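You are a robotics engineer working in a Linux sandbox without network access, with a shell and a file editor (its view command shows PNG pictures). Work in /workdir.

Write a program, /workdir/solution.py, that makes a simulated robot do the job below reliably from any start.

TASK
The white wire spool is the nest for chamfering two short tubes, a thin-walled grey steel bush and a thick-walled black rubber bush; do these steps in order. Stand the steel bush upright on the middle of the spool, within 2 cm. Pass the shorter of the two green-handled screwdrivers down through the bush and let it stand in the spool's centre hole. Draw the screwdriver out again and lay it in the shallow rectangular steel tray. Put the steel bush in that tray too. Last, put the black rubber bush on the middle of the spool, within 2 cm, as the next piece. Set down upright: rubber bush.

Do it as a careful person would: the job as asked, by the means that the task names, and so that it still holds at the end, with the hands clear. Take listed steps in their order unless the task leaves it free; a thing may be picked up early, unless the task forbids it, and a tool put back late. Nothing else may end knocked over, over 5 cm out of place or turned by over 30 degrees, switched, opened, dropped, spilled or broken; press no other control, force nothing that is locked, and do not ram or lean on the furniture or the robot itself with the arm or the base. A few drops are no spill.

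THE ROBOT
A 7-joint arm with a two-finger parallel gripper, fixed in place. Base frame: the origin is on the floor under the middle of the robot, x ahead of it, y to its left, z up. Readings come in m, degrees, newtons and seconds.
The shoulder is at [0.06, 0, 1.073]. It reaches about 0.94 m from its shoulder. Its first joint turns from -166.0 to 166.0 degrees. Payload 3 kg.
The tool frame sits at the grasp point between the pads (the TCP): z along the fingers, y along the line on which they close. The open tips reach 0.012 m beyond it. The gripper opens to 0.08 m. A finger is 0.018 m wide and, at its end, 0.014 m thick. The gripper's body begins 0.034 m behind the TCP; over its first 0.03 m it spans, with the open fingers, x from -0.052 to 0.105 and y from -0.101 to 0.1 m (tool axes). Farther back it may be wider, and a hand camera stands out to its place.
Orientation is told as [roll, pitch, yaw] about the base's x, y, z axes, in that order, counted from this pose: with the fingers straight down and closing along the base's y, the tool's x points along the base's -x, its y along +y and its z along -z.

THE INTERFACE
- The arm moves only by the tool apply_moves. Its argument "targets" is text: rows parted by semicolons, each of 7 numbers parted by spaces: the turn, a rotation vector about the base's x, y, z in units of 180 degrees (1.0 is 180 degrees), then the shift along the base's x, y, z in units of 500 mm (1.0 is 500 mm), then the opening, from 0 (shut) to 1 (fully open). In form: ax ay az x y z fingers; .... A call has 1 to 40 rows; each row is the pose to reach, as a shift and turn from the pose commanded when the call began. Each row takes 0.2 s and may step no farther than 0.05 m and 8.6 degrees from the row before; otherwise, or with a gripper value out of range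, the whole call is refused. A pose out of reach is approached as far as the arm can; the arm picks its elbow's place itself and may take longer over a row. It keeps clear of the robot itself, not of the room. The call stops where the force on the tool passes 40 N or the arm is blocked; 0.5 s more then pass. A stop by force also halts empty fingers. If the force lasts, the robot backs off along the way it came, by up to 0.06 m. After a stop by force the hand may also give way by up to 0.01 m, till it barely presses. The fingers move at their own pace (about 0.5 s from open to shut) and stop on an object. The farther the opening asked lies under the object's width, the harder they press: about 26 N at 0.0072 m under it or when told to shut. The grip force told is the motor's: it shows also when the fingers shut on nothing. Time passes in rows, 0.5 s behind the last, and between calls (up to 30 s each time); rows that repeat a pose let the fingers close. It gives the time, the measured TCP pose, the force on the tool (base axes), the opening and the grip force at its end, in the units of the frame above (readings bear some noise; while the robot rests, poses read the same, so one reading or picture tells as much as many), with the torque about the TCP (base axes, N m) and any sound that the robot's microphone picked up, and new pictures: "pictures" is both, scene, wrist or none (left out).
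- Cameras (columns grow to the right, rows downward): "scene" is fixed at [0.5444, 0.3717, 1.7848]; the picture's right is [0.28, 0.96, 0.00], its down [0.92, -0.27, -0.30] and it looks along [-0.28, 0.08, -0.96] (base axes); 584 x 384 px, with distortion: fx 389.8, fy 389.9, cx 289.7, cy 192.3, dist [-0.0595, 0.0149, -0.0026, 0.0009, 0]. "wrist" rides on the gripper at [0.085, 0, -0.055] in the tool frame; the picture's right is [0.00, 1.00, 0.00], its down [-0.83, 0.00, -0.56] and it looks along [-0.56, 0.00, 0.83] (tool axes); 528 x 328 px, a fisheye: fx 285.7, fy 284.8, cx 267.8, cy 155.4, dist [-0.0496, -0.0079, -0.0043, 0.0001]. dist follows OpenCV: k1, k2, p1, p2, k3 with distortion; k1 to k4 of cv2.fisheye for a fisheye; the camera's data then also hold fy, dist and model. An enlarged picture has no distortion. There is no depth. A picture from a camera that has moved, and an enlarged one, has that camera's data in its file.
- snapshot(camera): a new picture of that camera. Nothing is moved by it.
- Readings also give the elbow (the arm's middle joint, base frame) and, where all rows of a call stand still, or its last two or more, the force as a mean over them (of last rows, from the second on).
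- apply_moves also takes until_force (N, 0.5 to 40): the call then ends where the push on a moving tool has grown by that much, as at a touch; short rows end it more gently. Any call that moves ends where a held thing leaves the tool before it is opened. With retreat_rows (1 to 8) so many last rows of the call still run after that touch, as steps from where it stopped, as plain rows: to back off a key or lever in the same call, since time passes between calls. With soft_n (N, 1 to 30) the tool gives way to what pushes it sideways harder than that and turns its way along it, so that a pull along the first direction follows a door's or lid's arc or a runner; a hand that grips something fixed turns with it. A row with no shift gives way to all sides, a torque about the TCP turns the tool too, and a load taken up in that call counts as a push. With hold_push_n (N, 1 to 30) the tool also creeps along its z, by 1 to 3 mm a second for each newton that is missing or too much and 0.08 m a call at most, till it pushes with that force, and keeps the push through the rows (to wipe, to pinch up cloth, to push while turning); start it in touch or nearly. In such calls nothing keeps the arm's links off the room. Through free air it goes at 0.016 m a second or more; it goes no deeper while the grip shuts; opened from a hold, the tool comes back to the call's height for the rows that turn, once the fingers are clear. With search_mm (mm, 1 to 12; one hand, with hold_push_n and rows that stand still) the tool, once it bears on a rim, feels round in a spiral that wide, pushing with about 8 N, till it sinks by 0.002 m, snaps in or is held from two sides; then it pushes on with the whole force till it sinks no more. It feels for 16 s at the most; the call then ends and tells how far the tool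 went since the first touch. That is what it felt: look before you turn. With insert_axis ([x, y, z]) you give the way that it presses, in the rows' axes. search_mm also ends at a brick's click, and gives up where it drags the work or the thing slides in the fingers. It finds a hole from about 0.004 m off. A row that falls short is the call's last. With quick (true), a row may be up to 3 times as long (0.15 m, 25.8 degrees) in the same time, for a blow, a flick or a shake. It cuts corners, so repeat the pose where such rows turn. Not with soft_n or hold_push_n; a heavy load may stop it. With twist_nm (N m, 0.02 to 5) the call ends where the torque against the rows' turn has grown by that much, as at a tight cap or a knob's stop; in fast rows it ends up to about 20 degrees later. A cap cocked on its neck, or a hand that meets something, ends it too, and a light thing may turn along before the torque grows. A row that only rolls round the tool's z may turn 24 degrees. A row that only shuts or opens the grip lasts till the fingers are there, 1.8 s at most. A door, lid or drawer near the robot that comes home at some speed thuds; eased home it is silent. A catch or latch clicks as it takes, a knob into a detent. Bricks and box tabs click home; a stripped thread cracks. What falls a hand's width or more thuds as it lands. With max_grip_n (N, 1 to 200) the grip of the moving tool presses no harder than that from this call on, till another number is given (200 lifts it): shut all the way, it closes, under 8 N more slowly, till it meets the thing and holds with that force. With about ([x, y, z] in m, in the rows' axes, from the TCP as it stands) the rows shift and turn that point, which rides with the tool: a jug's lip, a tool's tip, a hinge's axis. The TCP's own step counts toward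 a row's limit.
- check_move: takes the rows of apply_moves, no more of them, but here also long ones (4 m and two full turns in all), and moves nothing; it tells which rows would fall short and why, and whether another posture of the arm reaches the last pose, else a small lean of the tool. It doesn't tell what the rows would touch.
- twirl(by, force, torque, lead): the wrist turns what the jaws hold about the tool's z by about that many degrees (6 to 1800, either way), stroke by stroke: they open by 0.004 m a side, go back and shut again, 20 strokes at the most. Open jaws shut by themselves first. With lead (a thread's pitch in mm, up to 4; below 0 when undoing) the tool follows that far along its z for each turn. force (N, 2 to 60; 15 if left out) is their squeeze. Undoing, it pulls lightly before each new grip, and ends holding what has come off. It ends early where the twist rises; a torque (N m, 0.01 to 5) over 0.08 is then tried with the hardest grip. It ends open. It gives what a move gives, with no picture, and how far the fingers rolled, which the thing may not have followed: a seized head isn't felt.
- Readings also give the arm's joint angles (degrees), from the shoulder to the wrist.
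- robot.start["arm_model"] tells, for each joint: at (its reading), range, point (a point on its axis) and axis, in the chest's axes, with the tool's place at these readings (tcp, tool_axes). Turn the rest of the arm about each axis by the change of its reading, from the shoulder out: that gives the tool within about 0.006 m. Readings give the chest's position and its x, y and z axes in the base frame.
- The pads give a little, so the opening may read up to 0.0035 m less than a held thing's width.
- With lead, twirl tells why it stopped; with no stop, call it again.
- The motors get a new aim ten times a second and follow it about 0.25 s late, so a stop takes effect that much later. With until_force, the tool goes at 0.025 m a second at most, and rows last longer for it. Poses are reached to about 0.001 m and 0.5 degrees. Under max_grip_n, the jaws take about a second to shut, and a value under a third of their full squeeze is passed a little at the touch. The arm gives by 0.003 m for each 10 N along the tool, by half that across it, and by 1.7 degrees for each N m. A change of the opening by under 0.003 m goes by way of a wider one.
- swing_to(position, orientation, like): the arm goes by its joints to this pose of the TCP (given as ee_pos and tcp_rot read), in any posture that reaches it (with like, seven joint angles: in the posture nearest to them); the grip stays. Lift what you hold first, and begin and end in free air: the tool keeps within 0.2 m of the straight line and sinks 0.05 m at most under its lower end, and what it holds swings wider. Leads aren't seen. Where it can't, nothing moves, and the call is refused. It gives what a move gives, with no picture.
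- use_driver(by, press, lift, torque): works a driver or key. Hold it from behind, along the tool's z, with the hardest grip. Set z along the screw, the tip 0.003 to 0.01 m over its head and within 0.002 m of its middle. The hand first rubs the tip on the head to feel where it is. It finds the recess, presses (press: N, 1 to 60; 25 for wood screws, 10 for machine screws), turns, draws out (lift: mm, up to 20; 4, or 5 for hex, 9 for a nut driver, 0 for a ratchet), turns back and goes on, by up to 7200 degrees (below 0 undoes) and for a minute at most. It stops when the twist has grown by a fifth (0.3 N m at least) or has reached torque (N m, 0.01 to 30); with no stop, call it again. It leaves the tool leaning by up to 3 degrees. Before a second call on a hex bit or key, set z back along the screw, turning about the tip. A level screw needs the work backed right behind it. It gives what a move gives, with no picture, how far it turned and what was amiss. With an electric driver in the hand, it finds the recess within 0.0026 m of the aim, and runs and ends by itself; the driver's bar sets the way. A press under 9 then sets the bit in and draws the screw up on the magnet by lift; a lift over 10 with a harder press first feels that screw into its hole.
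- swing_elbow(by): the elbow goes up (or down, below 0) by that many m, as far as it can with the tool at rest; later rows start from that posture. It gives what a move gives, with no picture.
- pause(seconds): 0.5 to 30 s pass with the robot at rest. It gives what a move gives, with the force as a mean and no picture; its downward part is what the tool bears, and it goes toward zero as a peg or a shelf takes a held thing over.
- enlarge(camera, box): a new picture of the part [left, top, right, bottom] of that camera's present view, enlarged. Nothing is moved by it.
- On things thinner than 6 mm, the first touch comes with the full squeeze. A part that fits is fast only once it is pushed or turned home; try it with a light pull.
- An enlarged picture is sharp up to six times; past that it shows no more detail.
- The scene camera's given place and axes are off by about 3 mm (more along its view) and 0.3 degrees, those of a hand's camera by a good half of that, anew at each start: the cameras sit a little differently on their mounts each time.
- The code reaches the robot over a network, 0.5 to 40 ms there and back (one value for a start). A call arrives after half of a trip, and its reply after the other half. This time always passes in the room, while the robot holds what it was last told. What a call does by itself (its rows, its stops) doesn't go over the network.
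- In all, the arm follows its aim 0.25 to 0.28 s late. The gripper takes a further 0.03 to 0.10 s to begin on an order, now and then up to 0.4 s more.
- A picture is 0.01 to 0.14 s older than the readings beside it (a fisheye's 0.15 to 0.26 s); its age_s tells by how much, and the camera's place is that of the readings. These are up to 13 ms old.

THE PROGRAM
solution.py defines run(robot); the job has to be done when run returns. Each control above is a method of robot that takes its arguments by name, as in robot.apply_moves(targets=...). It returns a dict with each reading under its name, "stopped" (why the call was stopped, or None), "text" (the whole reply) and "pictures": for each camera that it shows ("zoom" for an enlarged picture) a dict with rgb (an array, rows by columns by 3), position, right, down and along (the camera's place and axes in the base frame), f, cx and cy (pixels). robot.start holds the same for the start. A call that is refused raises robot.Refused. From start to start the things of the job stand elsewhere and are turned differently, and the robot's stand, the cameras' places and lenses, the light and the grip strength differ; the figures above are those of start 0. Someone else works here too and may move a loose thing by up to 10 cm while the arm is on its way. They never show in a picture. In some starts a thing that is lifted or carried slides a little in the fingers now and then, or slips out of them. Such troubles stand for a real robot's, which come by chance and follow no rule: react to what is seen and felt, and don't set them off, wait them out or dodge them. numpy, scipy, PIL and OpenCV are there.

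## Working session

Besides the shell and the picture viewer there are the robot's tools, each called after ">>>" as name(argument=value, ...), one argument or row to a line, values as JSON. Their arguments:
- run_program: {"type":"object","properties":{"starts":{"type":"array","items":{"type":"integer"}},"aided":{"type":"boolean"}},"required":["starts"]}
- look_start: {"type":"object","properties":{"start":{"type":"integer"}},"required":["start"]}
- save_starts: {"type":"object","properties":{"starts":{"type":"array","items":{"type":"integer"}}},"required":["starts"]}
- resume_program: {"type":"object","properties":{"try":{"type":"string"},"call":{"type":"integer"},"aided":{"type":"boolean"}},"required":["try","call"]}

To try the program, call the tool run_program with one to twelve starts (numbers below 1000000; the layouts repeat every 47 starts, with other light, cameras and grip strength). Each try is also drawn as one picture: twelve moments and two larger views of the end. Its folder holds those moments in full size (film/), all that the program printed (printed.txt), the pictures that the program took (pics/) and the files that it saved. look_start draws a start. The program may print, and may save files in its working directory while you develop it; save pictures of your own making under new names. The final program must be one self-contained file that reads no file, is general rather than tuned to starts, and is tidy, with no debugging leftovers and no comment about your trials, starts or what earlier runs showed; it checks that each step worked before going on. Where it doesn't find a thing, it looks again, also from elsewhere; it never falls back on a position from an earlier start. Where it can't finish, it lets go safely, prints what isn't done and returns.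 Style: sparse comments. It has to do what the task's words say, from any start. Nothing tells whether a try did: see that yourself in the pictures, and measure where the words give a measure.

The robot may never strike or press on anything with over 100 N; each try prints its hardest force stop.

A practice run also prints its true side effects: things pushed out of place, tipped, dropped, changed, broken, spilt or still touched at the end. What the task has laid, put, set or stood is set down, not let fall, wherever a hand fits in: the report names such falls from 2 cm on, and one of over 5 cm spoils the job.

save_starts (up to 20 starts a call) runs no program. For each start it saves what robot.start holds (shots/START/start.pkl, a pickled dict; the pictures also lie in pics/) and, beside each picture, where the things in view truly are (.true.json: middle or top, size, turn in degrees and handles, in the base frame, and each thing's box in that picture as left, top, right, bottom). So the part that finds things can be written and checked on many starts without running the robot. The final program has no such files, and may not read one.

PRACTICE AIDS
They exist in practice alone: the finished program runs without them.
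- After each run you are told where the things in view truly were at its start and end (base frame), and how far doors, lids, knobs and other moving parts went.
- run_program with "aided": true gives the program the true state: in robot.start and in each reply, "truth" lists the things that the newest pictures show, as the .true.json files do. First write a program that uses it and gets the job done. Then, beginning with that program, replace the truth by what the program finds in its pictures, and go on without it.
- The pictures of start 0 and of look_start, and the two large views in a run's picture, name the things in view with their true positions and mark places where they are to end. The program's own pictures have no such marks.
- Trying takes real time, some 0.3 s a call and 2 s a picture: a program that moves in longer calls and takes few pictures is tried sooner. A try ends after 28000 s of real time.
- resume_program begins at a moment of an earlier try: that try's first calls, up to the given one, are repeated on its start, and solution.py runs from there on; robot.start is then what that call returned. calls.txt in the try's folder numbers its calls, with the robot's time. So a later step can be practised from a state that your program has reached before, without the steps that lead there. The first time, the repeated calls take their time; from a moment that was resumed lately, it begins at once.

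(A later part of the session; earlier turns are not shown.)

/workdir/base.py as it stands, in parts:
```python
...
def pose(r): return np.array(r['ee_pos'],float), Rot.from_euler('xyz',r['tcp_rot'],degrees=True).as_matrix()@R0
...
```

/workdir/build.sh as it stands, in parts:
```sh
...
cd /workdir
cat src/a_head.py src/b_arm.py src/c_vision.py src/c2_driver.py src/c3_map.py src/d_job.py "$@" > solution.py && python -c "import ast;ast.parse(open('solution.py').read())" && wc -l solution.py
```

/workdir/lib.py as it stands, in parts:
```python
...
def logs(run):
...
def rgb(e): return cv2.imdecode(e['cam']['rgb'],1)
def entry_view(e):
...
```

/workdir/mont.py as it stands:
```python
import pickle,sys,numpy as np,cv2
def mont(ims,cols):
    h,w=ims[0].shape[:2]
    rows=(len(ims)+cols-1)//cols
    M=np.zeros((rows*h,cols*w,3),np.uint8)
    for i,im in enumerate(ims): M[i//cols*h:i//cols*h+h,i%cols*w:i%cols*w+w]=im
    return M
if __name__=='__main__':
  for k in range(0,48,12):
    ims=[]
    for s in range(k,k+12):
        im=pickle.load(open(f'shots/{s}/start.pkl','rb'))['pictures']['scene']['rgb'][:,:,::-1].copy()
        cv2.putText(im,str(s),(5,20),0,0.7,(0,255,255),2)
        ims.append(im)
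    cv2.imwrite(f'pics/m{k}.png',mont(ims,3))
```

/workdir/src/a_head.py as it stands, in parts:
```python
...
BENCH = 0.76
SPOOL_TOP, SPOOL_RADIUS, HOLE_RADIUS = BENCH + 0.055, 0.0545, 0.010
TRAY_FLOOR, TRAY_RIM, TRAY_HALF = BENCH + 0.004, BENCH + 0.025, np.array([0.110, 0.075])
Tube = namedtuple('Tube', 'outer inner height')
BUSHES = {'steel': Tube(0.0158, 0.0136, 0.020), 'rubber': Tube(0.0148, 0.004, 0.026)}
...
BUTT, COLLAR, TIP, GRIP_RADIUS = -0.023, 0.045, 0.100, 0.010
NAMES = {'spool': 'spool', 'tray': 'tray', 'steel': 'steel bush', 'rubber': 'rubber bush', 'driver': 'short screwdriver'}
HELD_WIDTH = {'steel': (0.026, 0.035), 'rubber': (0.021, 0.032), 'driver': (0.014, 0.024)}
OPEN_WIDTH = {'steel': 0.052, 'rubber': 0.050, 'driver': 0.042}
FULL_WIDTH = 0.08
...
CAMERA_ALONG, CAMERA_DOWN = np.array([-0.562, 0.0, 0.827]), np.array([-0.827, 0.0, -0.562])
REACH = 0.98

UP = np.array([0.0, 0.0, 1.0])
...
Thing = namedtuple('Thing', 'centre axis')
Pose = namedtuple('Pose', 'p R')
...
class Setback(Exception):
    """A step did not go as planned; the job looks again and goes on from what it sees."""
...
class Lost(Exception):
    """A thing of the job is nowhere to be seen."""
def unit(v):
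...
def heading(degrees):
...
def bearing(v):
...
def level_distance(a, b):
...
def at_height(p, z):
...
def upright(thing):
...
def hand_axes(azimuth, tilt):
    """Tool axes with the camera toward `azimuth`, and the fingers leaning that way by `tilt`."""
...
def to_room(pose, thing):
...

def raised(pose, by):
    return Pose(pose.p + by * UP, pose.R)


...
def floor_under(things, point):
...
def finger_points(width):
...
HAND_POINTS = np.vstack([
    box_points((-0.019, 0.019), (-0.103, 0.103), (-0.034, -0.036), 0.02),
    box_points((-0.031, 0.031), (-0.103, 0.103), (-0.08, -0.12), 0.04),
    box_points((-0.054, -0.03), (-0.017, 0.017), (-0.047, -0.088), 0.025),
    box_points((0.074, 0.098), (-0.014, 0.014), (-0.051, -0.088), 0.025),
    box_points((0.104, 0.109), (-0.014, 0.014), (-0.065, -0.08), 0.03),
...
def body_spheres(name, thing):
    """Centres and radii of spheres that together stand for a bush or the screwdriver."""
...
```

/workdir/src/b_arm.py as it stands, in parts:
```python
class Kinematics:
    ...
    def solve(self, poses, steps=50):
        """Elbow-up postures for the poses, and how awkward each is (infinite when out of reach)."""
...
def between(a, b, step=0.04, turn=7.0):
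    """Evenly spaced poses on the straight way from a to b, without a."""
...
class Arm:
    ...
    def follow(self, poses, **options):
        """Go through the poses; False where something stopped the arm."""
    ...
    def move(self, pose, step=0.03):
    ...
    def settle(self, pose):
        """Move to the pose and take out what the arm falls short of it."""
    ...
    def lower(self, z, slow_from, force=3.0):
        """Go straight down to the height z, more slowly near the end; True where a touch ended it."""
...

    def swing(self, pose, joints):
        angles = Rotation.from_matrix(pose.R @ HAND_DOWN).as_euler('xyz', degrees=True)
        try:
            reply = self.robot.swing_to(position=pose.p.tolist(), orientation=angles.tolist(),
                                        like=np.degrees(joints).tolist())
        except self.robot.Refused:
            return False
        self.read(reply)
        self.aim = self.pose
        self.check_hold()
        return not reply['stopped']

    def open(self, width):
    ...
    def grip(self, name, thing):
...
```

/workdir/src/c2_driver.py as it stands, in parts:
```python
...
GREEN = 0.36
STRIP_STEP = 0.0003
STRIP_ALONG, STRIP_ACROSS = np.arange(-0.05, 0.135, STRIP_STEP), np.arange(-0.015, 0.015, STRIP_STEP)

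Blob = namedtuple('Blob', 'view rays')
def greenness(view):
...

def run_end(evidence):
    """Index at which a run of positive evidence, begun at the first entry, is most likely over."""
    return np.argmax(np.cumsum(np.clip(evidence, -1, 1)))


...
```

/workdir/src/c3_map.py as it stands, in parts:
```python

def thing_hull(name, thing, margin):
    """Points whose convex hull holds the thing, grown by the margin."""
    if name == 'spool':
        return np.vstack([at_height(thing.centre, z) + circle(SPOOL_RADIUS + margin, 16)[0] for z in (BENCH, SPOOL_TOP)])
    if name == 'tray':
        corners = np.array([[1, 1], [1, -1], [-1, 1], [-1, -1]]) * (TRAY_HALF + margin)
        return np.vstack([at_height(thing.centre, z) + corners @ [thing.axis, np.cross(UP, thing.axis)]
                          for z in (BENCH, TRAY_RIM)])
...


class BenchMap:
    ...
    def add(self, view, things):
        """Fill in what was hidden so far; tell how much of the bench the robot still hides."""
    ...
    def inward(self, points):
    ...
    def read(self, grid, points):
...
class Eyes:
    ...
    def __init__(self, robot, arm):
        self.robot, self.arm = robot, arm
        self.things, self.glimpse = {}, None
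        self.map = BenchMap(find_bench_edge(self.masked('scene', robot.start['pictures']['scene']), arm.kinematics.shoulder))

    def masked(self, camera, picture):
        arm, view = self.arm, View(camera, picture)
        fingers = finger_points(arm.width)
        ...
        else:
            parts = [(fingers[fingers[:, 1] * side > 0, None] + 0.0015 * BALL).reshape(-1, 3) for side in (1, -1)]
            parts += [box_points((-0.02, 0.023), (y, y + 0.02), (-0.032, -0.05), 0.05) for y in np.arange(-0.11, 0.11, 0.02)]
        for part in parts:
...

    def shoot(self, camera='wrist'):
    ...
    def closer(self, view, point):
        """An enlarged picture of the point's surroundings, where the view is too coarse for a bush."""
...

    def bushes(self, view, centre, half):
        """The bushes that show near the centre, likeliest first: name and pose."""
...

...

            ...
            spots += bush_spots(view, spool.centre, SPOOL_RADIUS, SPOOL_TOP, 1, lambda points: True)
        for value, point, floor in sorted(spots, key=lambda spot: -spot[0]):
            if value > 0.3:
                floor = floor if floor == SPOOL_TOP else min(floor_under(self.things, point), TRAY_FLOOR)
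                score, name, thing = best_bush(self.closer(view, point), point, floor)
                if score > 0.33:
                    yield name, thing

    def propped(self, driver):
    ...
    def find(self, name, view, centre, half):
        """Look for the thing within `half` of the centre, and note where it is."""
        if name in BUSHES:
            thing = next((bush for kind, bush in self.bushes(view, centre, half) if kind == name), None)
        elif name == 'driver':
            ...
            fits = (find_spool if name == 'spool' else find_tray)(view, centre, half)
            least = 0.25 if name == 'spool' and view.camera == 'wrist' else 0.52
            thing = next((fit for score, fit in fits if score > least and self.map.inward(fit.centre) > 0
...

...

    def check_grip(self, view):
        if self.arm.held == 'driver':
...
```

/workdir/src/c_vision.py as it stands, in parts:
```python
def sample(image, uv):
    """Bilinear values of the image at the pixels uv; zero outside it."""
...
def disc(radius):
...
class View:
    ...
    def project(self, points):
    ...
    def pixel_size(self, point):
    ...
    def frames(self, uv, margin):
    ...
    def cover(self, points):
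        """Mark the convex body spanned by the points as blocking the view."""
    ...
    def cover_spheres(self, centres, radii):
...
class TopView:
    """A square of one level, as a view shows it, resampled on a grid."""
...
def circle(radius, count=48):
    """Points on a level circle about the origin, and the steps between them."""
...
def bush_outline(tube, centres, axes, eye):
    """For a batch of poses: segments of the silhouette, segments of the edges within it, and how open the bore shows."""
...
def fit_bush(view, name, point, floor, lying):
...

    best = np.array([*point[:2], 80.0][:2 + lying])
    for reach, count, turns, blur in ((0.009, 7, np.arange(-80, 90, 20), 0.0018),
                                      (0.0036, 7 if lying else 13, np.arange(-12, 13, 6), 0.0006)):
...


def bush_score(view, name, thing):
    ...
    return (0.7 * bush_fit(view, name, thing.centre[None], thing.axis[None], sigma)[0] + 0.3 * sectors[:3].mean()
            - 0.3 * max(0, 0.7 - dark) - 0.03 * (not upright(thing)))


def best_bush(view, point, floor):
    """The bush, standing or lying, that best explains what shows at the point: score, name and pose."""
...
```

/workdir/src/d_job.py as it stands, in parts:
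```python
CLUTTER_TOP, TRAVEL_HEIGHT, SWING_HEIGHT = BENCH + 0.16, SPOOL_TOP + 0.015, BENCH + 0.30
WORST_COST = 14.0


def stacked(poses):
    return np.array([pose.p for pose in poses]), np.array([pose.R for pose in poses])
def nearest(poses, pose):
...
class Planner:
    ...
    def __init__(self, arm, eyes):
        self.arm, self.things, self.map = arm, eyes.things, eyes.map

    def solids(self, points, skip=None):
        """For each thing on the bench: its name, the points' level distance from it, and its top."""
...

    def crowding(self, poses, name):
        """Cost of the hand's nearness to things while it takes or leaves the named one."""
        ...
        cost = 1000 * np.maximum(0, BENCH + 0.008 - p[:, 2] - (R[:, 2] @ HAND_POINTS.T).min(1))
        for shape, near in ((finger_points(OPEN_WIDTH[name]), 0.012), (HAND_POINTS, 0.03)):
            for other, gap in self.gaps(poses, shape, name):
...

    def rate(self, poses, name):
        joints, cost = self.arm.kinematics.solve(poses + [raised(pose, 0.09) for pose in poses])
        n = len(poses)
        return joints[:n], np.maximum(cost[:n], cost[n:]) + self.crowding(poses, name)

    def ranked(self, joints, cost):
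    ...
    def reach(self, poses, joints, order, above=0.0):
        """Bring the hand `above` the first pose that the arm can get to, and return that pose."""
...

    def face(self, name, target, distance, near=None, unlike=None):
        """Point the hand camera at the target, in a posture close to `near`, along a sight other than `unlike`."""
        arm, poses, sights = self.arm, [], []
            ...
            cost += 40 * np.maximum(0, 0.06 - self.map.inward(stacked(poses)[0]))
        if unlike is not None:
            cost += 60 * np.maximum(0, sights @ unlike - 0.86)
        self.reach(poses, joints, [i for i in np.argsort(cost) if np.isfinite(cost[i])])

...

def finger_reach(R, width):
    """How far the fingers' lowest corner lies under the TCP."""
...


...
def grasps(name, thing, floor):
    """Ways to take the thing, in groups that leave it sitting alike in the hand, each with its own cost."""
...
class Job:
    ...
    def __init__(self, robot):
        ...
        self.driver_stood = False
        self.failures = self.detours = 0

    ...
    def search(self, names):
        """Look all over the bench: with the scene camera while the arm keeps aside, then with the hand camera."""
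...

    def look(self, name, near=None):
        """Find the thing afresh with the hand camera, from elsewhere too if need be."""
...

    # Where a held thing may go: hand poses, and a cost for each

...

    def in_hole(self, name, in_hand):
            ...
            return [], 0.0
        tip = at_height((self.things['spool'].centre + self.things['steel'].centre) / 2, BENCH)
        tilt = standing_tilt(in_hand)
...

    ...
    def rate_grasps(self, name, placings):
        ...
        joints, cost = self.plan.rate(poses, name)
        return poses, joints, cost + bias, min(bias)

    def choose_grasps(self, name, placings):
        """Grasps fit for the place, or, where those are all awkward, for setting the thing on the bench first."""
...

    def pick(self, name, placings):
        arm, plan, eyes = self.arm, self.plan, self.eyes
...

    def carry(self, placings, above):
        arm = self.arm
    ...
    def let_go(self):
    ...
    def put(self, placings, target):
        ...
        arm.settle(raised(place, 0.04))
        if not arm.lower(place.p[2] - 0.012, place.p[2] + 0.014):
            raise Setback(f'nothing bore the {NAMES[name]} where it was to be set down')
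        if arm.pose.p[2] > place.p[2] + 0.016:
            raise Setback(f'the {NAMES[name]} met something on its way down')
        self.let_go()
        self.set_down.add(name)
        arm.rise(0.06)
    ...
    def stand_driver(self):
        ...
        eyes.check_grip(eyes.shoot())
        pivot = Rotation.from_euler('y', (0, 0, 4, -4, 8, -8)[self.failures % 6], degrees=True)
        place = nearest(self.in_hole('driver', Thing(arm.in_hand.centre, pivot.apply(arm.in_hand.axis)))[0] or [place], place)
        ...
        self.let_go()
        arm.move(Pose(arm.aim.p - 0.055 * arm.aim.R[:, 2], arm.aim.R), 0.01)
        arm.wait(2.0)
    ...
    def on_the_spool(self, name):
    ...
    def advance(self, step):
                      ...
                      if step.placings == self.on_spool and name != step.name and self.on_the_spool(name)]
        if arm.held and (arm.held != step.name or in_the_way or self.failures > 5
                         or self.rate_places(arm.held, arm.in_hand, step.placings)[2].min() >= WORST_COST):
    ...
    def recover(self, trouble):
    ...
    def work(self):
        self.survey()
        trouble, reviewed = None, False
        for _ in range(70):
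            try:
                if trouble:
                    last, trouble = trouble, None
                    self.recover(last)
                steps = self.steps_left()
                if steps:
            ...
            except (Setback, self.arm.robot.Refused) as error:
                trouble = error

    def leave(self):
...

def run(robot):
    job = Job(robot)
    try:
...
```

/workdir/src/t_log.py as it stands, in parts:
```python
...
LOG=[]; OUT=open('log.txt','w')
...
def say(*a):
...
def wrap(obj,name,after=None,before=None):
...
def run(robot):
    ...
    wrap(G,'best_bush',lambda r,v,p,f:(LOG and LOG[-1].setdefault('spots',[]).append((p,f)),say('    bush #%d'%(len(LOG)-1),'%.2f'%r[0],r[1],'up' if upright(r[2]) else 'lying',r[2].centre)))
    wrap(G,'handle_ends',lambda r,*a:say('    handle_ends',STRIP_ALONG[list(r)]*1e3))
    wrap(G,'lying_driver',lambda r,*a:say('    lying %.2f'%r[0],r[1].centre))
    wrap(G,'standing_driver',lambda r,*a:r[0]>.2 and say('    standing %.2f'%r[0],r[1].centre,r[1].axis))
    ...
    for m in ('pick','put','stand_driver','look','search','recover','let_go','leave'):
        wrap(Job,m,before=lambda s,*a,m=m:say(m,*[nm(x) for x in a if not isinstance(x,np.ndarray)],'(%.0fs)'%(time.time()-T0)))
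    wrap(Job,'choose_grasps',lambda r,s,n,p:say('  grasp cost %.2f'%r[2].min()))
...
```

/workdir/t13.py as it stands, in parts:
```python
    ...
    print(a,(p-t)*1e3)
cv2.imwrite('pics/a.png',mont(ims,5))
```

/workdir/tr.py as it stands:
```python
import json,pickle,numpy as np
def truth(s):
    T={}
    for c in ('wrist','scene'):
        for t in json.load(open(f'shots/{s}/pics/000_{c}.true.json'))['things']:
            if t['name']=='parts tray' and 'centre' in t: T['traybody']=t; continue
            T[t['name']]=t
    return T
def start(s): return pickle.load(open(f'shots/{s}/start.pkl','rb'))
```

```bash
cd /workdir && sed -i 's/BENCH + 0.055, 0.0545, 0.010/BENCH + 0.055, 0.0564, 0.010/' src/a_head.py && python t15.py | awk 'NR%2==0' | cut -c1-90; cat t8.py
```

```text
009_start1 3 obl 29 d 0.19 score 0.77 rim [-0.3 -0.1] hole 0.86 [-0.1 -0.2]
009_start1 7 obl 34 d 0.22 score 0.75 rim [-0.1 -0.5] hole 0.83 [ 0.4 -0.5]
009_start1 27 obl 28 d 0.25 score 0.76 rim [-0.1 -1.1] hole 0.81 [ 0.  -1.1]
009_start1 44 obl 52 d 0.20 score 0.50 rim [-1.1  0.6] hole 0.82 [1.2 0.1]
009_start1 50 obl 17 d 0.20 score 0.75 rim [-0.7  0.1] hole 0.32 [-0.5  1.9]
009_start1 59 obl 22 d 0.23 score 0.55 rim [ 0.2 -0.4] hole 0.20 
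009_start1 66 obl 27 d 0.20 score 0.58 rim [-0.8 -1.1] hole 0.19 
009_start1 72 obl 57 d 0.27 score 0.65 rim [1.5 0.7] hole 0.72 [2.2 0.6]
010_start17 2 obl 28 d 0.19 score 0.90 rim [-2.1 -0. ] hole 0.77 [-2.  0.]
010_start17 19 obl 26 d 0.20 score 0.79 rim [-2.3  0.1] hole 0.31 [-1.2 -0.3]
010_start17 28 obl 35 d 0.20 score 0.65 rim [-1.2 -0.2] hole 0.23 
010_start17 34 obl 35 d 0.20 score 0.67 rim [-1.4  0.2] hole 0.23 
010_start17 42 obl  7 d 0.20 score 0.87 rim [1.7 0.2] hole 0.72 [1.7 0.2]
010_start17 52 obl 70 d 0.15 score 0.48 rim [-6.5  0.2] hole 0.32 [-8.2  2.6]
010_start17 56 obl 23 d 0.23 score 0.64 rim [-1.6 -0.7] hole 0.20 
010_start17 63 obl 44 d 0.14 score 0.39 rim [-1.6 -0.4] hole 0.25 
010_start17 99 obl 27 d 0.20 score 0.74 rim [-1.1 -0.4] hole 0.29 
010_start2 6 obl 36 d 0.15 score 0.61 rim [-0.4  0.7] hole 0.86 [-0.9  0.7]
010_start2 15 obl  7 d 0.20 score 0.78 rim [-1.3 -0.4] hole 0.68 [-1.4 -0.3]
010_start2 28 obl 82 d 0.14 score 0.70 rim [-1.1 -1.4] hole 0.30 
010_start2 34 obl 52 d 0.25 score 0.75 rim [-4.2 -1.6] hole 0.23 
010_start2 37 obl 19 d 0.16 score 0.57 rim [1.4 0.8] hole 0.31 [3.1 0.5]
010_start2 46 obl 28 d 0.20 score 0.57 rim [-1.4 -1.2] hole 0.26 
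010_start31 11 obl  5 d 0.19 score 0.91 rim [0.5 1.1] hole 0.90 [1.  0.8]
010_start31 16 obl 28 d 0.21 score 0.56 rim [-1.6 -0.1] hole 0.22 
010_start31 28 obl 34 d 0.20 score 0.52 rim [ 0.2 -0.9] hole 0.18 
010_start31 34 obl 34 d 0.20 score 0.52 rim [-0.1 -1.4] hole 0.19 
010_start31 42 obl 16 d 0.20 score 0.85 rim [0.5 1.3] hole 0.51 [1.1 1.9]
010_start31 51 obl 23 d 0.23 score 0.63 rim [ 0.3 -1.1] hole 0.29 
010_start31 65 obl 41 d 0.17 score 0.72 rim [ 0.2 -0.1] hole 0.82 [ 0.8 -0.2]
010_start31 82 obl 49 d 0.20 score 0.54 rim [-2.  -1.9] hole 0.72 [ 0.1 -1.8]
010_start31 88 obl 48 d 0.20 score 0.55 rim [-1.7 -1.7] hole 0.73 [ 0.6 -1.9]
010_start31 94 obl 48 d 0.20 score 0.54 rim [-1.9 -1.5] hole 0.72 [ 0.2 -1.7]
010_start31 100 obl 48 d 0.19 score 0.51 rim [-1.6 -1.8] hole 0.72 [ 0.8 -2. ]
010_start31 106 obl 48 d 0.19 score 0.54 rim [-1.5 -1.7] hole 0.71 [ 0.6 -1.7]
010_start31 112 obl 48 d 0.20 score 0.53 rim [-1.7 -1.8] hole 0.71 [ 0.5 -1.6]
010_start31 118 obl 48 d 0.20 score 0.53 rim [-1.4 -1.8] hole 0.72 [ 0.9 -1.8]
010_start31 124 obl 48 d 0.20 score 0.54 rim [-1.7 -1.7] hole 0.72 [ 0.8 -1.6]
010_start31 130 obl 49 d 0.20 score 0.53 rim [-1.6 -1.8] hole 0.72 [ 0.8 -1.6]
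010_start31 136 obl 48 d 0.20 score 0.54 rim [-1.7 -1.8] hole 0.71 [ 0.5 -1.6]
010_start6 4 obl 17 d 0.19 score 0.90 rim [-0.9  0.9] hole 0.92 [-1.  1.]
010_start6 8 obl 28 d 0.16 score 0.87 rim [-1.2  1. ] hole 0.90 [-1.2  1.4]
010_start6 11 obl 28 d 0.20 score 0.54 rim [-1.5  0.7] hole 0.17 
010_start6 14 obl 35 d 0.15 score 0.52 rim [-1.7  1.3] hole 0.82 [0.5 1.9]
010_start6 19 obl  6 d 0.20 score 0.84 rim [-0.2 -0.8] hole 0.51 [-0.7 -1.4]
010_start6 29 obl 36 d 0.20 score 0.63 rim [-1.4 -0.8] hole 0.21 
010_start6 35 obl 36 d 0.20 score 0.61 rim [-1.  -0.8] hole 0.25 
010_start6 46 obl 35 d 0.20 score 0.75 rim [ 0.2 -1.3] hole 0.24 
010_start6 52 obl 36 d 0.20 score 0.67 rim [-1.6 -0.9] hole 0.20 
010_start6 58 obl 23 d 0.23 score 0.73 rim [-0.9 -0.6] hole 0.14 
010_start6 65 obl 36 d 0.15 score 0.64 rim [-1.1 -1.2] hole 0.21 
010_start6 67 obl 56 d 0.23 score 0.68 rim [ 2.1 -0.2] hole 0.85 [ 2.6 -0.5]
010_start6 78 obl 35 d 0.15 score 0.80 rim [-0.1 -0.7] hole 0.89 [ 0.2 -0.8]
010_start6 82 obl 49 d 0.22 score 0.55 rim [ 0.3 -1. ] hole 0.33 [-2.5  4.2]
010_start6 96 obl 17 d 0.23 score 0.83 rim [-1.8 -1.2] hole 0.26 
from lib import *
L=logs('009')
for i in (54,55,56,63,64):
    e=L[i]; v=entry_view(e); ih=Thing(*e['in_hand']); ih=Thing(ih.centre*[1,0,1],unit(ih.axis*[1,0,1])); P=Pose(e['p'],e['R'])
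    uv,w=driver_strip(v,to_room(P,ih)); b,c=handle_ends(w)
    print(i,STRIP_ALONG[[b,c,c+10+shaft_end(v,uv[c+10:])]]*1e3,handle_is_sunk(v,to_room(P,ih)))
    for d in (0,6,-6):
      for sl in (0,0.005):
        r=Rotation.from_euler('y',d,degrees=True); g=Thing(r.apply(ih.centre)+sl*ih.axis,r.apply(ih.axis))
        h=held_driver(v,P,g); print('   ',d,sl,h.centre*1e3,'%.1f'%lying_tilt(h),'tip',(h.centre+TIP*h.axis-ih.centre-TIP*ih.axis)*1e3)
for i in (52,53,57,59,60,61,62,65,80,81):
    e=L[i]; v=entry_view(e); th={k:Thing(*x) for k,x in e['things'].items()}
    for bl in green_blobs(v,th['driver'].centre):
        s1,t1=lying_driver(bl,TRAY_FLOOR if i>64 else BENCH); s2,t2=standing_driver(bl,th['spool'])
        t=t1 if s1>s2 else t2
        print(i,'%.2f %.2f'%(s1,s2),(t.centre+.0385*t.axis-true_of(e,'driver')['centre'])*1e3,t.axis)
out=[]
for s in range(60):
    st=start(s); v,arm=scene_view(st); T=truth(s)
    if TN['driver'] not in T: continue
    c=tc(T,'driver'); g=greenness(v); u=v.project(c).astype(int)
    fits=[lying_driver(b,BENCH) for b in green_blobs(v,c)]
    er=[(round(sc,2),round(np.linalg.norm(t.centre+.0385*t.axis-c)*1e3)) for sc,t in fits if sc>.15]
    print(s,'%.2f'%g[u[1]-22:u[1]+22,u[0]-22:u[0]+22].max(),'bg %.2f'%np.median(g[u[1]-22:u[1]+22,u[0]-22:u[0]+22]),[(float(a),b) for a,b in er],end=' | ')
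```

```bash
cd /workdir && cat >> src/c_vision.py <<'EOF'


def find_strands(view, centre):
    """Points on thin dark lines around the centre, such as the loose end of the spool's wire."""
    top = TopView(view, centre, 0.05, STRAND_CELL)
    ridges = (cv2.morphologyEx(top.log[..., 2], cv2.MORPH_BLACKHAT, disc(0.0025 / top.cell)) > 0.3) & top.clear
    labels, _ = ndimage.label(ridges)
    long = [k + 1 for k, box in enumerate(ndimage.find_objects(labels)) if np.hypot(*labels[box].shape) * top.cell > 0.008]
    return top.points[np.isin(labels, long)]
EOF
sed -i 's/^REACH = 0.98/REACH = 0.98\nSTRAND_CELL = 0.0007/' src/a_head.py
cat > t17.py <<'EOF'
from lib import *
ims=[]
for a in sys.argv[1:]:
    if '_' in a: run=a; L=logs(run); continue
    i,n=a.split(':'); n={'s':'steel','r':'rubber','d':'driver'}[n]
    e=L[int(i)]; v=entry_view(e); th=Thing(*L[min(len(L)-1,int(i)+2)]['things'][n])
    if n=='driver': c,r=body_spheres(n,th); v.cover_spheres(c,r+0.003)
    else:
        t=BUSHES[n]; pts=bush_outline(t._replace(outer=t.outer+.003,height=t.height+.004),th.centre[None],th.axis[None],v.eye)[0][0][0]; v.cover(pts)
    P=find_strands(v,th.centre)
    c=v.project(th.centre); h=int(0.06/v.pixel_size(th.centre)); size=300; k=size/(2*h)
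    M=np.array([[k,0,size/2-k*c[0]],[0,k,size/2-k*c[1]]])
    im=cv2.warpAffine(rgb(e)[:,:,::-1].copy(),M,(size,size),flags=cv2.INTER_CUBIC)
    for q in v.project(P) if len(P) else []: cv2.circle(im,tuple(np.round((q-c)*k+size/2).astype(int).tolist()),0,(0,0,255),-1)
    cv2.putText(im,f'{run[4:]}#{i} {len(P)}',(5,16),0,.5,(0,255,255),1); ims.append(im)
cv2.imwrite('pics/a.png',mont(ims,5))
EOF
python t17.py 010_start6 5:s 9:s 11:s 17:d 21:d 69:r 83:s 89:s 010_start17 3:s 12:s 21:d 41:d 60:d 67:s 73:s 95:r 010_start31 81:s 010_start2 3:s 42:r 009_start1 27:r
```

```text
(no output)
```

View /workdir/pics/a.png

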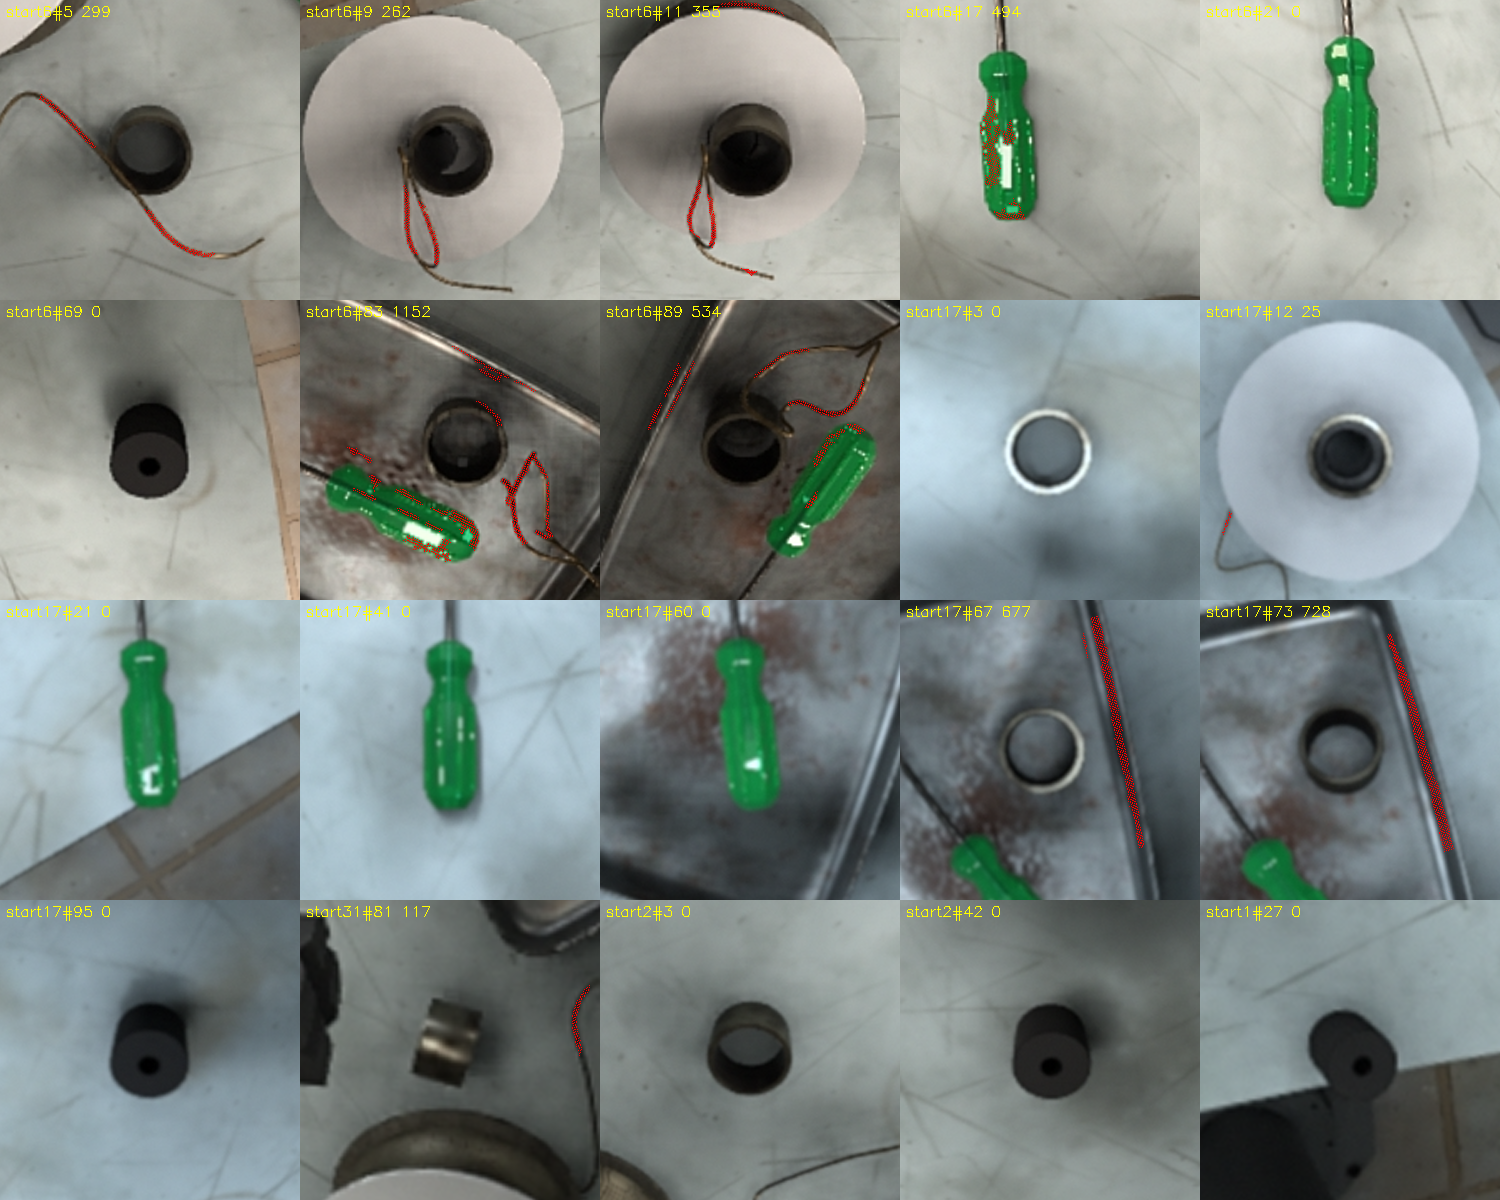

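```bash
cd /workdir && mkdir -p old && cp -r src old/src_010 && python - <<'EOF'
import re
def sub(path, old, new, count=1):
    s=open(path).read()
    assert s.count(old)>=1, (path, old)
    open(path,'w').write(s.replace(old,new,count))

A='src/a_head.py'
sub(A,"OPEN_WIDTH = {'steel': 0.052, 'rubber': 0.050, 'driver': 0.042}","OPEN_WIDTH = {'steel': 0.050, 'rubber': 0.048, 'driver': 0.040}")
sub(A,"REACH = 0.98\nSTRAND_CELL = 0.0007\n","REACH, WIRE_REACH = 0.98, 0.32\n")
sub(A,'''def raised(pose, by):
    return Pose(pose.p + by * UP, pose.R)
''','''def shifted(pose, by):
    return Pose(pose.p + by, pose.R)


def raised(pose, by):
    return shifted(pose, by * UP)
''')

B='src/b_arm.py'
sub(B,'''    def swing(self, pose, joints):''','''    def drag(self, by):
        """Slide the hand along while it presses lightly on what is under it."""
        self.follow(between(self.aim, shifted(self.aim, by), 0.004), hold_push_n=4)
        self.aim = Pose(self.pose.p, self.aim.R)

    def swing(self, pose, joints):''')

C='src/c_vision.py'
sub(C,"((0.009, 7, np.arange(-80, 90, 20), 0.0018),","((0.015, 11, np.arange(-80, 90, 20), 0.0018),")
sub(C,"- 0.3 * max(0, 0.7 - dark) - 0.03 * (not upright(thing)))","- 0.3 * max(0, 0.7 - dark) - 0.03 * (not upright(thing)) - 0.2 * (name == 'rubber'))")
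s=open(C).read()
s=s[:s.index('def find_strands')]+'''def find_strands(view, centre):
    """Points on thin dark lines around the centre, such as the spool's loose wire, carried on a little past their ends."""
    top = TopView(view, centre, 0.05, 0.0007)
    ridges = (cv2.morphologyEx(top.log[..., 2], cv2.MORPH_BLACKHAT, disc(0.0025 / top.cell)) > 0.3) & top.clear
    labels, _ = ndimage.label(ridges)
    lines = [k + 1 for k, box in enumerate(ndimage.find_objects(labels)) if np.hypot(*labels[box].shape) * top.cell > 0.008]
    cells = tuple(np.argwhere(np.isin(labels, lines))[::5].T)
    across = cv2.GaussianBlur(top.field, (0, 0), 0.002 / top.cell)[cells]
    along = heading(bearing(across) / 2 + 90)
    return (top.points[cells] + np.linspace(-0.01, 0.01, 5)[:, None, None] * along).reshape(-1, 3)
'''
open(C,'w').write(s)

D='src/c2_driver.py'
s=open(D).read()
s=s[:s.index('def run_end')]+'''def collar_place(view, thing):
    """How far along the screwdriver's axis the green of its handle is seen to end; None where too little shows."""
    along, across = np.arange(-0.05, 0.08, STRIP_STEP), np.arange(-0.015, 0.015, STRIP_STEP)
    side = unit(np.cross(thing.axis, thing.centre - view.eye))
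    uv = view.project(thing.centre + along[:, None, None] * thing.axis + across[:, None] * side)
    green = sample(greenness(view), uv) > GREEN
    widths = STRIP_STEP * np.sum((green.cumsum(1) > 0) & (green[:, ::-1].cumsum(1)[:, ::-1] > 0), 1)
    middle = np.argmax(ndimage.uniform_filter1d(widths, 80))
    end = middle + np.argmax(np.cumsum(np.clip((widths[middle:] - 0.006) / 0.004, -1, 1)))
    return along[end] if widths.sum() * STRIP_STEP > 0.0003 and view.frames(uv[end, len(across) // 2], 3) else None
'''
s=s.replace("STRIP_ALONG, STRIP_ACROSS = np.arange(-0.05, 0.135, STRIP_STEP), np.arange(-0.015, 0.015, STRIP_STEP)\n","")
open(D,'w').write(s)

M='src/c3_map.py'
sub(M,'''        self.things, self.glimpse = {}, None
''','''        self.things, self.glimpse = {}, None
        self.mount_error, self.strands = np.zeros(3), NO_POINTS
''')
sub(M,'''        else:
            parts = [(fingers''','''        else:
            view.eye -= arm.pose.R @ self.mount_error
            parts = [(fingers''')
sub(M,'''    def bushes(self, view, centre, half):''','''    def bushes(self, view, centre, half, expected=False):''')
sub(M,'''        for value, point, floor in sorted(spots, key=lambda spot: -spot[0]):
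            if value > 0.3:
                floor = floor if floor == SPOOL_TOP else min(floor_under(self.things, point), TRAY_FLOOR)
                score, name, thing = best_bush(self.closer(view, point), point, floor)
                if score > 0.33:
                    yield name, thing
''','''        trials = [(centre, floor_under(self.things, centre), 0.27)] if expected else []
        trials += [(point, floor if floor == SPOOL_TOP else min(floor_under(self.things, point), TRAY_FLOOR), 0.33)
                   for value, point, floor in sorted(spots, key=lambda spot: -spot[0]) if value > 0.3]
        for point, floor, least in trials:
            score, name, thing = best_bush(self.closer(view, point), point, floor)
            if score > least:
                yield name, thing
''')
sub(M,'''            thing = next((bush for kind, bush in self.bushes(view, centre, half) if kind == name), None)''',
'''            expected = name in self.things and level_distance(self.things[name].centre, centre) < 0.001
            thing = next((bush for kind, bush in self.bushes(view, centre, half, expected) if kind == name), None)''')
sub(M,"least = 0.25 if name == 'spool' and view.camera == 'wrist' else 0.52","least = 0.3 if name == 'spool' and view.camera == 'wrist' else 0.52")
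s=open(M).read()
s=s[:s.index('    def check_grip')]+'''    def note_wire(self, name, view):
        """Note where the spool's loose wire runs near the thing."""
        thing, self.strands = self.things[name], NO_POINTS
        if level_distance(thing.centre, self.things['spool'].centre) > WIRE_REACH or name == 'driver' and upright(thing):
            return
        if name in BUSHES:
            grown = Tube(BUSHES[name].outer + 0.003, BUSHES[name].inner, BUSHES[name].height + 0.004)
            view.cover(bush_outline(grown, thing.centre[None], thing.axis[None], view.eye)[0][0][0])
        centres, radii = body_spheres('driver', self.things['driver'])
        view.cover_spheres(centres, radii + 0.003)
        self.strands = find_strands(view, thing.centre)

    def learn_mount(self, sightings):
        """From sightings (point, eye, tool axes) of one thing at rest, work out the hand camera's offset on its mount."""
        rows = [np.c_[np.eye(2), np.c_[np.eye(2), (eye - point)[:2] / (point - eye)[2]] @ R] for point, eye, R in sightings]
        A, b = np.vstack([*rows, 0.25 * np.eye(5)[2:]]), np.r_[np.ravel([point[:2] for point, _, _ in sightings]), 0, 0, 0]
        x = np.linalg.lstsq(A, b, rcond=None)[0]
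        if np.abs(A @ x - b).max() > 0.0016:
            return None
        self.mount_error += x[2:]
        return x[:2]

    def collar(self, view):
        return collar_place(view, to_room(self.arm.pose, self.arm.in_hand))

    def check_grip(self, view):
        """Keep up with a held screwdriver that has slid along its axis."""
        centre, axis = self.arm.in_hand
        collar = self.collar(view) if self.arm.held == 'driver' and axis[0] > 0 else None
        if collar is not None and abs(collar - COLLAR) > 0.002:
            self.arm.in_hand = Thing(centre + (collar - COLLAR) * axis, axis)
'''
s=s.replace('''

def thing_hull''','''

NO_POINTS = np.empty((0, 3))


def thing_hull''',1)
open(M,'w').write(s)

J='src/d_job.py'
sub(J,'''        self.arm, self.things, self.map = arm, eyes.things, eyes.map
''','''        self.arm, self.eyes, self.things, self.map = arm, eyes, eyes.things, eyes.map
''')
sub(J,'''    def crowding(self, poses, name):''','''    def crowding(self, poses, name, width):''')
sub(J,"((finger_points(OPEN_WIDTH[name]), 0.012), (HAND_POINTS, 0.03))","((finger_points(width), 0.012), (HAND_POINTS, 0.03))")
sub(J,'''    def rate(self, poses, name):
        joints, cost = self.arm.kinematics.solve(poses + [raised(pose, 0.09) for pose in poses])
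        n = len(poses)
        return joints[:n], np.maximum(cost[:n], cost[n:]) + self.crowding(poses, name)
''','''    def snagging(self, poses, name):
        """Cost of the fingers' closing on the loose wire as they take the thing."""
        p, R = stacked(poses)
        closing = unit(R[:, :, 1] * [1, 1, 0])
        x, y = (np.abs(way @ self.eyes.strands.T - np.sum(way * p, 1)[:, None]) for way in (np.cross(UP, closing), closing))
        half = OPEN_WIDTH[name] / 2
        depth = np.minimum((0.02 - x) / 0.01, np.minimum(y - half + 0.014, half + 0.01 - y) / 0.005)
        return 7 * np.minimum(1, depth.max(1, initial=0))

    def hindrance(self, poses, name):
        return self.crowding(poses, name, OPEN_WIDTH[name]) + self.snagging(poses, name)

    def rate(self, poses, name, width=None):
        joints, cost = self.arm.kinematics.solve(poses + [raised(pose, 0.09) for pose in poses])
        n = len(poses)
        return joints[:n], np.maximum(cost[:n], cost[n:]) + self.crowding(poses, name, OPEN_WIDTH[name] if width is None else width)

    def best_drag(self, name, grasps):
        """The slide over its floor after which the thing is easiest to take, and the cost of both."""
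        thing = self.things[name]
        shifts = np.vstack([length * heading(np.arange(0, 360, 20)) for length in (0.03, 0.06, 0.09)])
        centres, radii = body_spheres(name, thing)
        ways = centres + shifts[:, None, None] * np.linspace(0, 1, 7)[:, None, None]
        cost = 15 * np.linalg.norm(shifts, axis=1)
        for distance in [self.map.inward(ways) - 0.03] + [distance for _, distance, _ in self.solids(ways, name)]:
            room = (distance - radii).min(2)
            cost += 1000 * np.maximum(0, np.minimum(room[:, :1], 0.005) - room).max(1)
        if not upright(thing):
            cost += (1 if name == 'driver' else 4) * np.linalg.norm(np.cross(unit(shifts), thing.axis), axis=1)
        for i, shift in enumerate(shifts):
            cost[i] += self.hindrance([shifted(pose, shift) for pose in grasps], name).min() if cost[i] < 8 else np.inf
        return shifts[np.argmin(cost)], cost.min()
''')
sub(J,'''    def face(self, name, target, distance, near=None, unlike=None):
        """Point the hand camera at the target, in a posture close to `near`, along a sight other than `unlike`."""''',
'''    def face(self, name, target, distance, near=None, dislike=None):
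        """Point the hand camera at the target, in a posture close to `near`; `dislike` rates sights and tool axes."""''')
sub(J,'''        if unlike is not None:
            cost += 60 * np.maximum(0, sights @ unlike - 0.86)
''','''        if dislike:
            cost += dislike(sights, stacked(poses)[1])
''')
sub(J,'''def finger_reach(R, width):''','''def other_sight(sight):
    return lambda sights, axes: 60 * np.maximum(0, sights @ sight - 0.86)


def other_side(earlier):
    return lambda sights, axes: sum(15 * np.maximum(0, axes[:, :, 1] @ R[:, 1] + 0.1) for R in earlier)


def from_above(sights, axes):
    return 200 * (1 + sights[:, 2])


def finger_reach(R, width):''')
sub(J,"self.failures = self.detours = 0","self.failures = self.detours = self.drags = 0")
s=open(J).read()
a,b=s.index('    def look(self, name'),s.index('    # Where a held thing may go')
s=s[:a]+'''    def look(self, name, near=None, dislike=None):
        """Find the thing afresh with the hand camera, from elsewhere too if need be; return the view that shows it."""
        eyes, misses = self.eyes, 0
        for _ in range(12):
            target = self.things[name].centre
            self.plan.face(name, target, 0.30 if name == 'tray' or misses % 3 == 2 else 0.19, near, dislike)
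            view = eyes.shoot()
            on_spool = name != 'spool' and level_distance(target, self.things['spool'].centre) < SPOOL_RADIUS
            if on_spool and eyes.find('spool', view, target, 0.15):
                self.fresh.add('spool')
            if eyes.find(name, view, self.things[name].centre, 0.3 if misses % 3 == 2 else 0.16):
                if level_distance(self.things[name].centre, target) < 0.035:
                    self.fresh.add(name)
                    return view
                dislike = None
                continue
            dislike, near, misses = other_sight(unit(target - view.eye)), None, misses + 1
            if misses % 3 == 0:
                if self.arm.held:
                    self.put(self.on_bench, None)
                self.search([name])
        raise Lost(f'the {NAMES[name]} could not be made out')

    def gauge(self):
        """Look at the spool from three sides, to learn how the hand camera sits."""
        for _ in range(2):
            sightings = []
            for _ in range(3):
                view = self.look('spool', dislike=other_side([R for _, _, R in sightings]))
                sightings.append((self.things['spool'].centre, view.eye, self.arm.pose.R))
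            centre = self.eyes.learn_mount(sightings)
            if centre is not None:
                self.things['spool'] = Thing(at_height(centre, SPOOL_TOP), UP)
                return

'''+s[b:]
a,b=s.index('    def pick(self'),s.index('    def carry(self')
s=s[:a]+'''    def drag_clear(self, name, grasps):
        """Where other things hinder every grasp, slide the thing into the open under the shut fingertips."""
        arm, plan, (centre, axis) = self.arm, self.plan, self.things[name]
        hindrance = plan.hindrance(grasps, name).min()
        if hindrance < 5 or self.on_the_spool(name):
            return False
        shift, later = plan.best_drag(name, grasps[::len(grasps) // 60 + 1])
        rise = GRIP_RADIUS if name == 'driver' else BUSHES[name].height / 2 if upright(self.things[name]) else BUSHES[name].outer
        axes = [hand_axes(azimuth, tilt) for tilt in (0, 12, 24) for azimuth in range(0, 360, 15)]
        presses = [Pose(centre + rise * UP - 0.012 * R[:, 2], R) for R in axes]
        joints, cost = plan.rate(presses, name, 0.0)
        cost = np.maximum(cost, plan.rate([shifted(pose, shift) for pose in presses], name, 0.0)[1])
        if later + cost.min() / 2 + self.drags > hindrance or cost.min() > WORST_COST:
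            return False
        self.drags, arm.opening = self.drags + 1, 0.0
        press = plan.reach(presses, joints, plan.ranked(joints, cost + np.repeat([0, 1.5, 3], 24)), 0.04)
        arm.settle(raised(press, 0.025))
        if arm.lower(press.p[2] - 0.008, press.p[2] + 0.008):
            arm.drag(shift)
            self.things[name] = Thing(centre + shift, axis)
        arm.rise(0.04, 0.005)
        return True

    def line_up(self, name, placings):
        """Bring the open hand over the thing as it now lies, and return the pose in which to take it."""
        arm, plan, eyes = self.arm, self.plan, self.eyes
        unseen = 0
        for _ in range(8):
            arm.opening, eyes.strands = OPEN_WIDTH[name], NO_POINTS
            _, joints, cost = self.choose_grasps(name, placings)
            eyes.note_wire(name, self.look(name, joints[np.argmin(cost + 0.25 * np.abs(joints - arm.joints).sum(1))]))
            if np.any(level_distance(eyes.strands, self.things[name].centre) < 0.045):
                plan.face(name, self.things[name].centre, 0.17, dislike=from_above)
                eyes.note_wire(name, eyes.shoot())
            poses, joints, cost = self.choose_grasps(name, placings)
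            if self.drag_clear(name, [poses[i] for i in np.flatnonzero(np.isfinite(cost))] or poses):
                continue
            grasp = plan.reach(poses, joints, plan.ranked(joints, cost), 0.05)
            before = self.things[name]
            if eyes.find(name, eyes.shoot(), before.centre, 0.03):
                shift = (self.things[name].centre - before.centre) * [1, 1, 0]
                if np.linalg.norm(shift) < 0.007 and abs(self.things[name].axis @ before.axis) > 0.97:
                    return shifted(grasp, shift)
            self.things[name], unseen = before, unseen + 1
            if unseen > 2:
                return grasp
        raise Setback(f'the {NAMES[name]} could not be got at')

    def pick(self, name, placings):
        arm = self.arm
        self.set_down.discard(name)
        grasp = self.line_up(name, placings)
        arm.settle(raised(grasp, 0.035))
        if arm.lower(grasp.p[2], grasp.p[2] + 0.004, 4.0) and arm.pose.p[2] > grasp.p[2] + 0.003:
            raise Setback(f'the hand met something above the {NAMES[name]}')
        arm.grip(name, self.things[name])
        self.fresh.discard(name)
        if name == 'driver' and upright(self.things[name]):
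            arm.rise(0.10, 0.006)
            self.eyes.check_grip(self.eyes.shoot())
        else:
            arm.rise(0.04, 0.01)

'''+s[b:]
s=s.replace("return poses, joints, cost + bias, min(bias)","return poses, joints, cost + bias + self.plan.snagging(poses, name), min(bias)")
s=s.replace('''        if not arm.lower(place.p[2] - 0.012, place.p[2] + 0.014):''','''        if not arm.lower(place.p[2] - 0.012, place.p[2] + 0.014, 6.0 if name == 'driver' else 3.0):''')
s=s.replace('''if arm.pose.p[2] > place.p[2] + 0.016:''','''if arm.pose.p[2] > place.p[2] + (0.016 if target else 0.035):''')
a,b=s.index('        pivot = Rotation.from_euler'),s.index("        self.let_go()\n        arm.move(Pose(arm.aim.p - 0.055")
s=s[:a]+'''        place = nearest(self.in_hole('driver', arm.in_hand)[0] or [place], place)
        place = shifted(place, SAG_GUESSES[self.failures % len(SAG_GUESSES)] * unit(place.R[:, 0] * [1, 1, 0]))
        arm.settle(raised(place, 0.09))
        down = arm.lower(place.p[2] - 0.012, place.p[2] + 0.082) and arm.pose.p[2] < place.p[2] + 0.011
        if not down or (eyes.collar(eyes.shoot()) or COLLAR) > COLLAR - 0.01:
            arm.move(raised(place, 0.10), 0.006)
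            raise Setback('the screwdriver did not go through the bush into the hole')
'''+s[b:]
s=s.replace("arm.move(Pose(arm.aim.p - 0.055 * arm.aim.R[:, 2], arm.aim.R), 0.01)","arm.move(shifted(arm.aim, -0.055 * arm.aim.R[:, 2]), 0.01)")
s=s.replace("WORST_COST = 14.0\n","WORST_COST = 14.0\n# Sideways shifts of the hand, try by try, for a screwdriver that may have sagged in the fingers.\nSAG_GUESSES = (0.0, 0.004, -0.004, 0.008)\n")
s=s.replace("tip = at_height((self.things['spool'].centre + self.things['steel'].centre) / 2, BENCH)","tip = at_height(0.25 * self.things['spool'].centre + 0.75 * self.things['steel'].centre, BENCH)")
s=s.replace("or self.failures > 5","or self.failures >= len(SAG_GUESSES)")
s=s.replace('''        trouble, reviewed = None, False
        for _ in range(70):
            try:
                if trouble:
                    last, trouble = trouble, None
                    self.recover(last)
''','''        trouble, gauged, reviewed = None, False, False
        for _ in range(90):
            try:
                if trouble:
                    last, trouble = trouble, None
                    self.recover(last)
                if not gauged:
                    gauged = True
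                    self.gauge()
''')
s=s.replace('''                trouble = error
''','''                if self.failures > 9:
                    raise Lost(error) from error
                trouble = error
''')
open(J,'w').write(s)

T='src/t_log.py'
sub(T,"    wrap(G,'handle_ends',lambda r,*a:say('    handle_ends',STRIP_ALONG[list(r)]*1e3))\n","    wrap(G,'collar_place',lambda r,*a:say('    collar',r and round(r*1e3,1)))\n    wrap(Eyes,'learn_mount',lambda r,s,x:say('  mount',r,s.mount_error*1e3,[p[:2] for p,_,_ in x]))\n    wrap(Eyes,'note_wire',lambda r,s,n,v:len(s.strands) and say('  wire #%d'%(len(LOG)-1),len(s.strands)))\n    wrap(Planner,'best_drag',lambda r,s,n,g:say('  best_drag',r,'hindrance %.1f'%s.hindrance(g,n).min()))\n    wrap(Arm,'drag',lambda r,s,b:say('  DRAG',b,s.pose.p))\n")
sub(T,"for x in a if not isinstance(x,np.ndarray)]","for x in a if not isinstance(x,np.ndarray)]")
sub(T,"before=lambda s,*a,m=m:say(","before=lambda s,*a,m=m,**k:say(")
sub(T,"def run(robot):\n    np.set","def run(robot):\n    np.set")
EOF
./build.sh src/t_log.py && python t7.py 009_start1 010_start17 010_start2 010_start31 010_start6 > /tmp/t7.txt; grep -v '\[\]' /tmp/t7.txt | awk '{print}' | tail -25; echo; grep '\[\]' /tmp/t7.txt | head -14; grep -E "rubber (True|False) \['steel|steel (True|False) \['rubber" /tmp/t7.txt
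```

```text
1721 solution.py
Traceback (most recent call last):
  File "/workdir/t7.py", line 17, in <module>
    v=entry_view(e); t0=time.time()
  File "/workdir/lib.py", line 25, in entry_view
    return ey.masked(e['camera'],dict(e['cam'],rgb=rgb(e)))
           ~~~~~~~~~^^^^^^^^^^^^^^^^^^^^^^^^^^^^^^^^^^^^^^^
  File "<string>", line 864, in masked
AttributeError: 'Eyes' object has no attribute 'mount_error'
```

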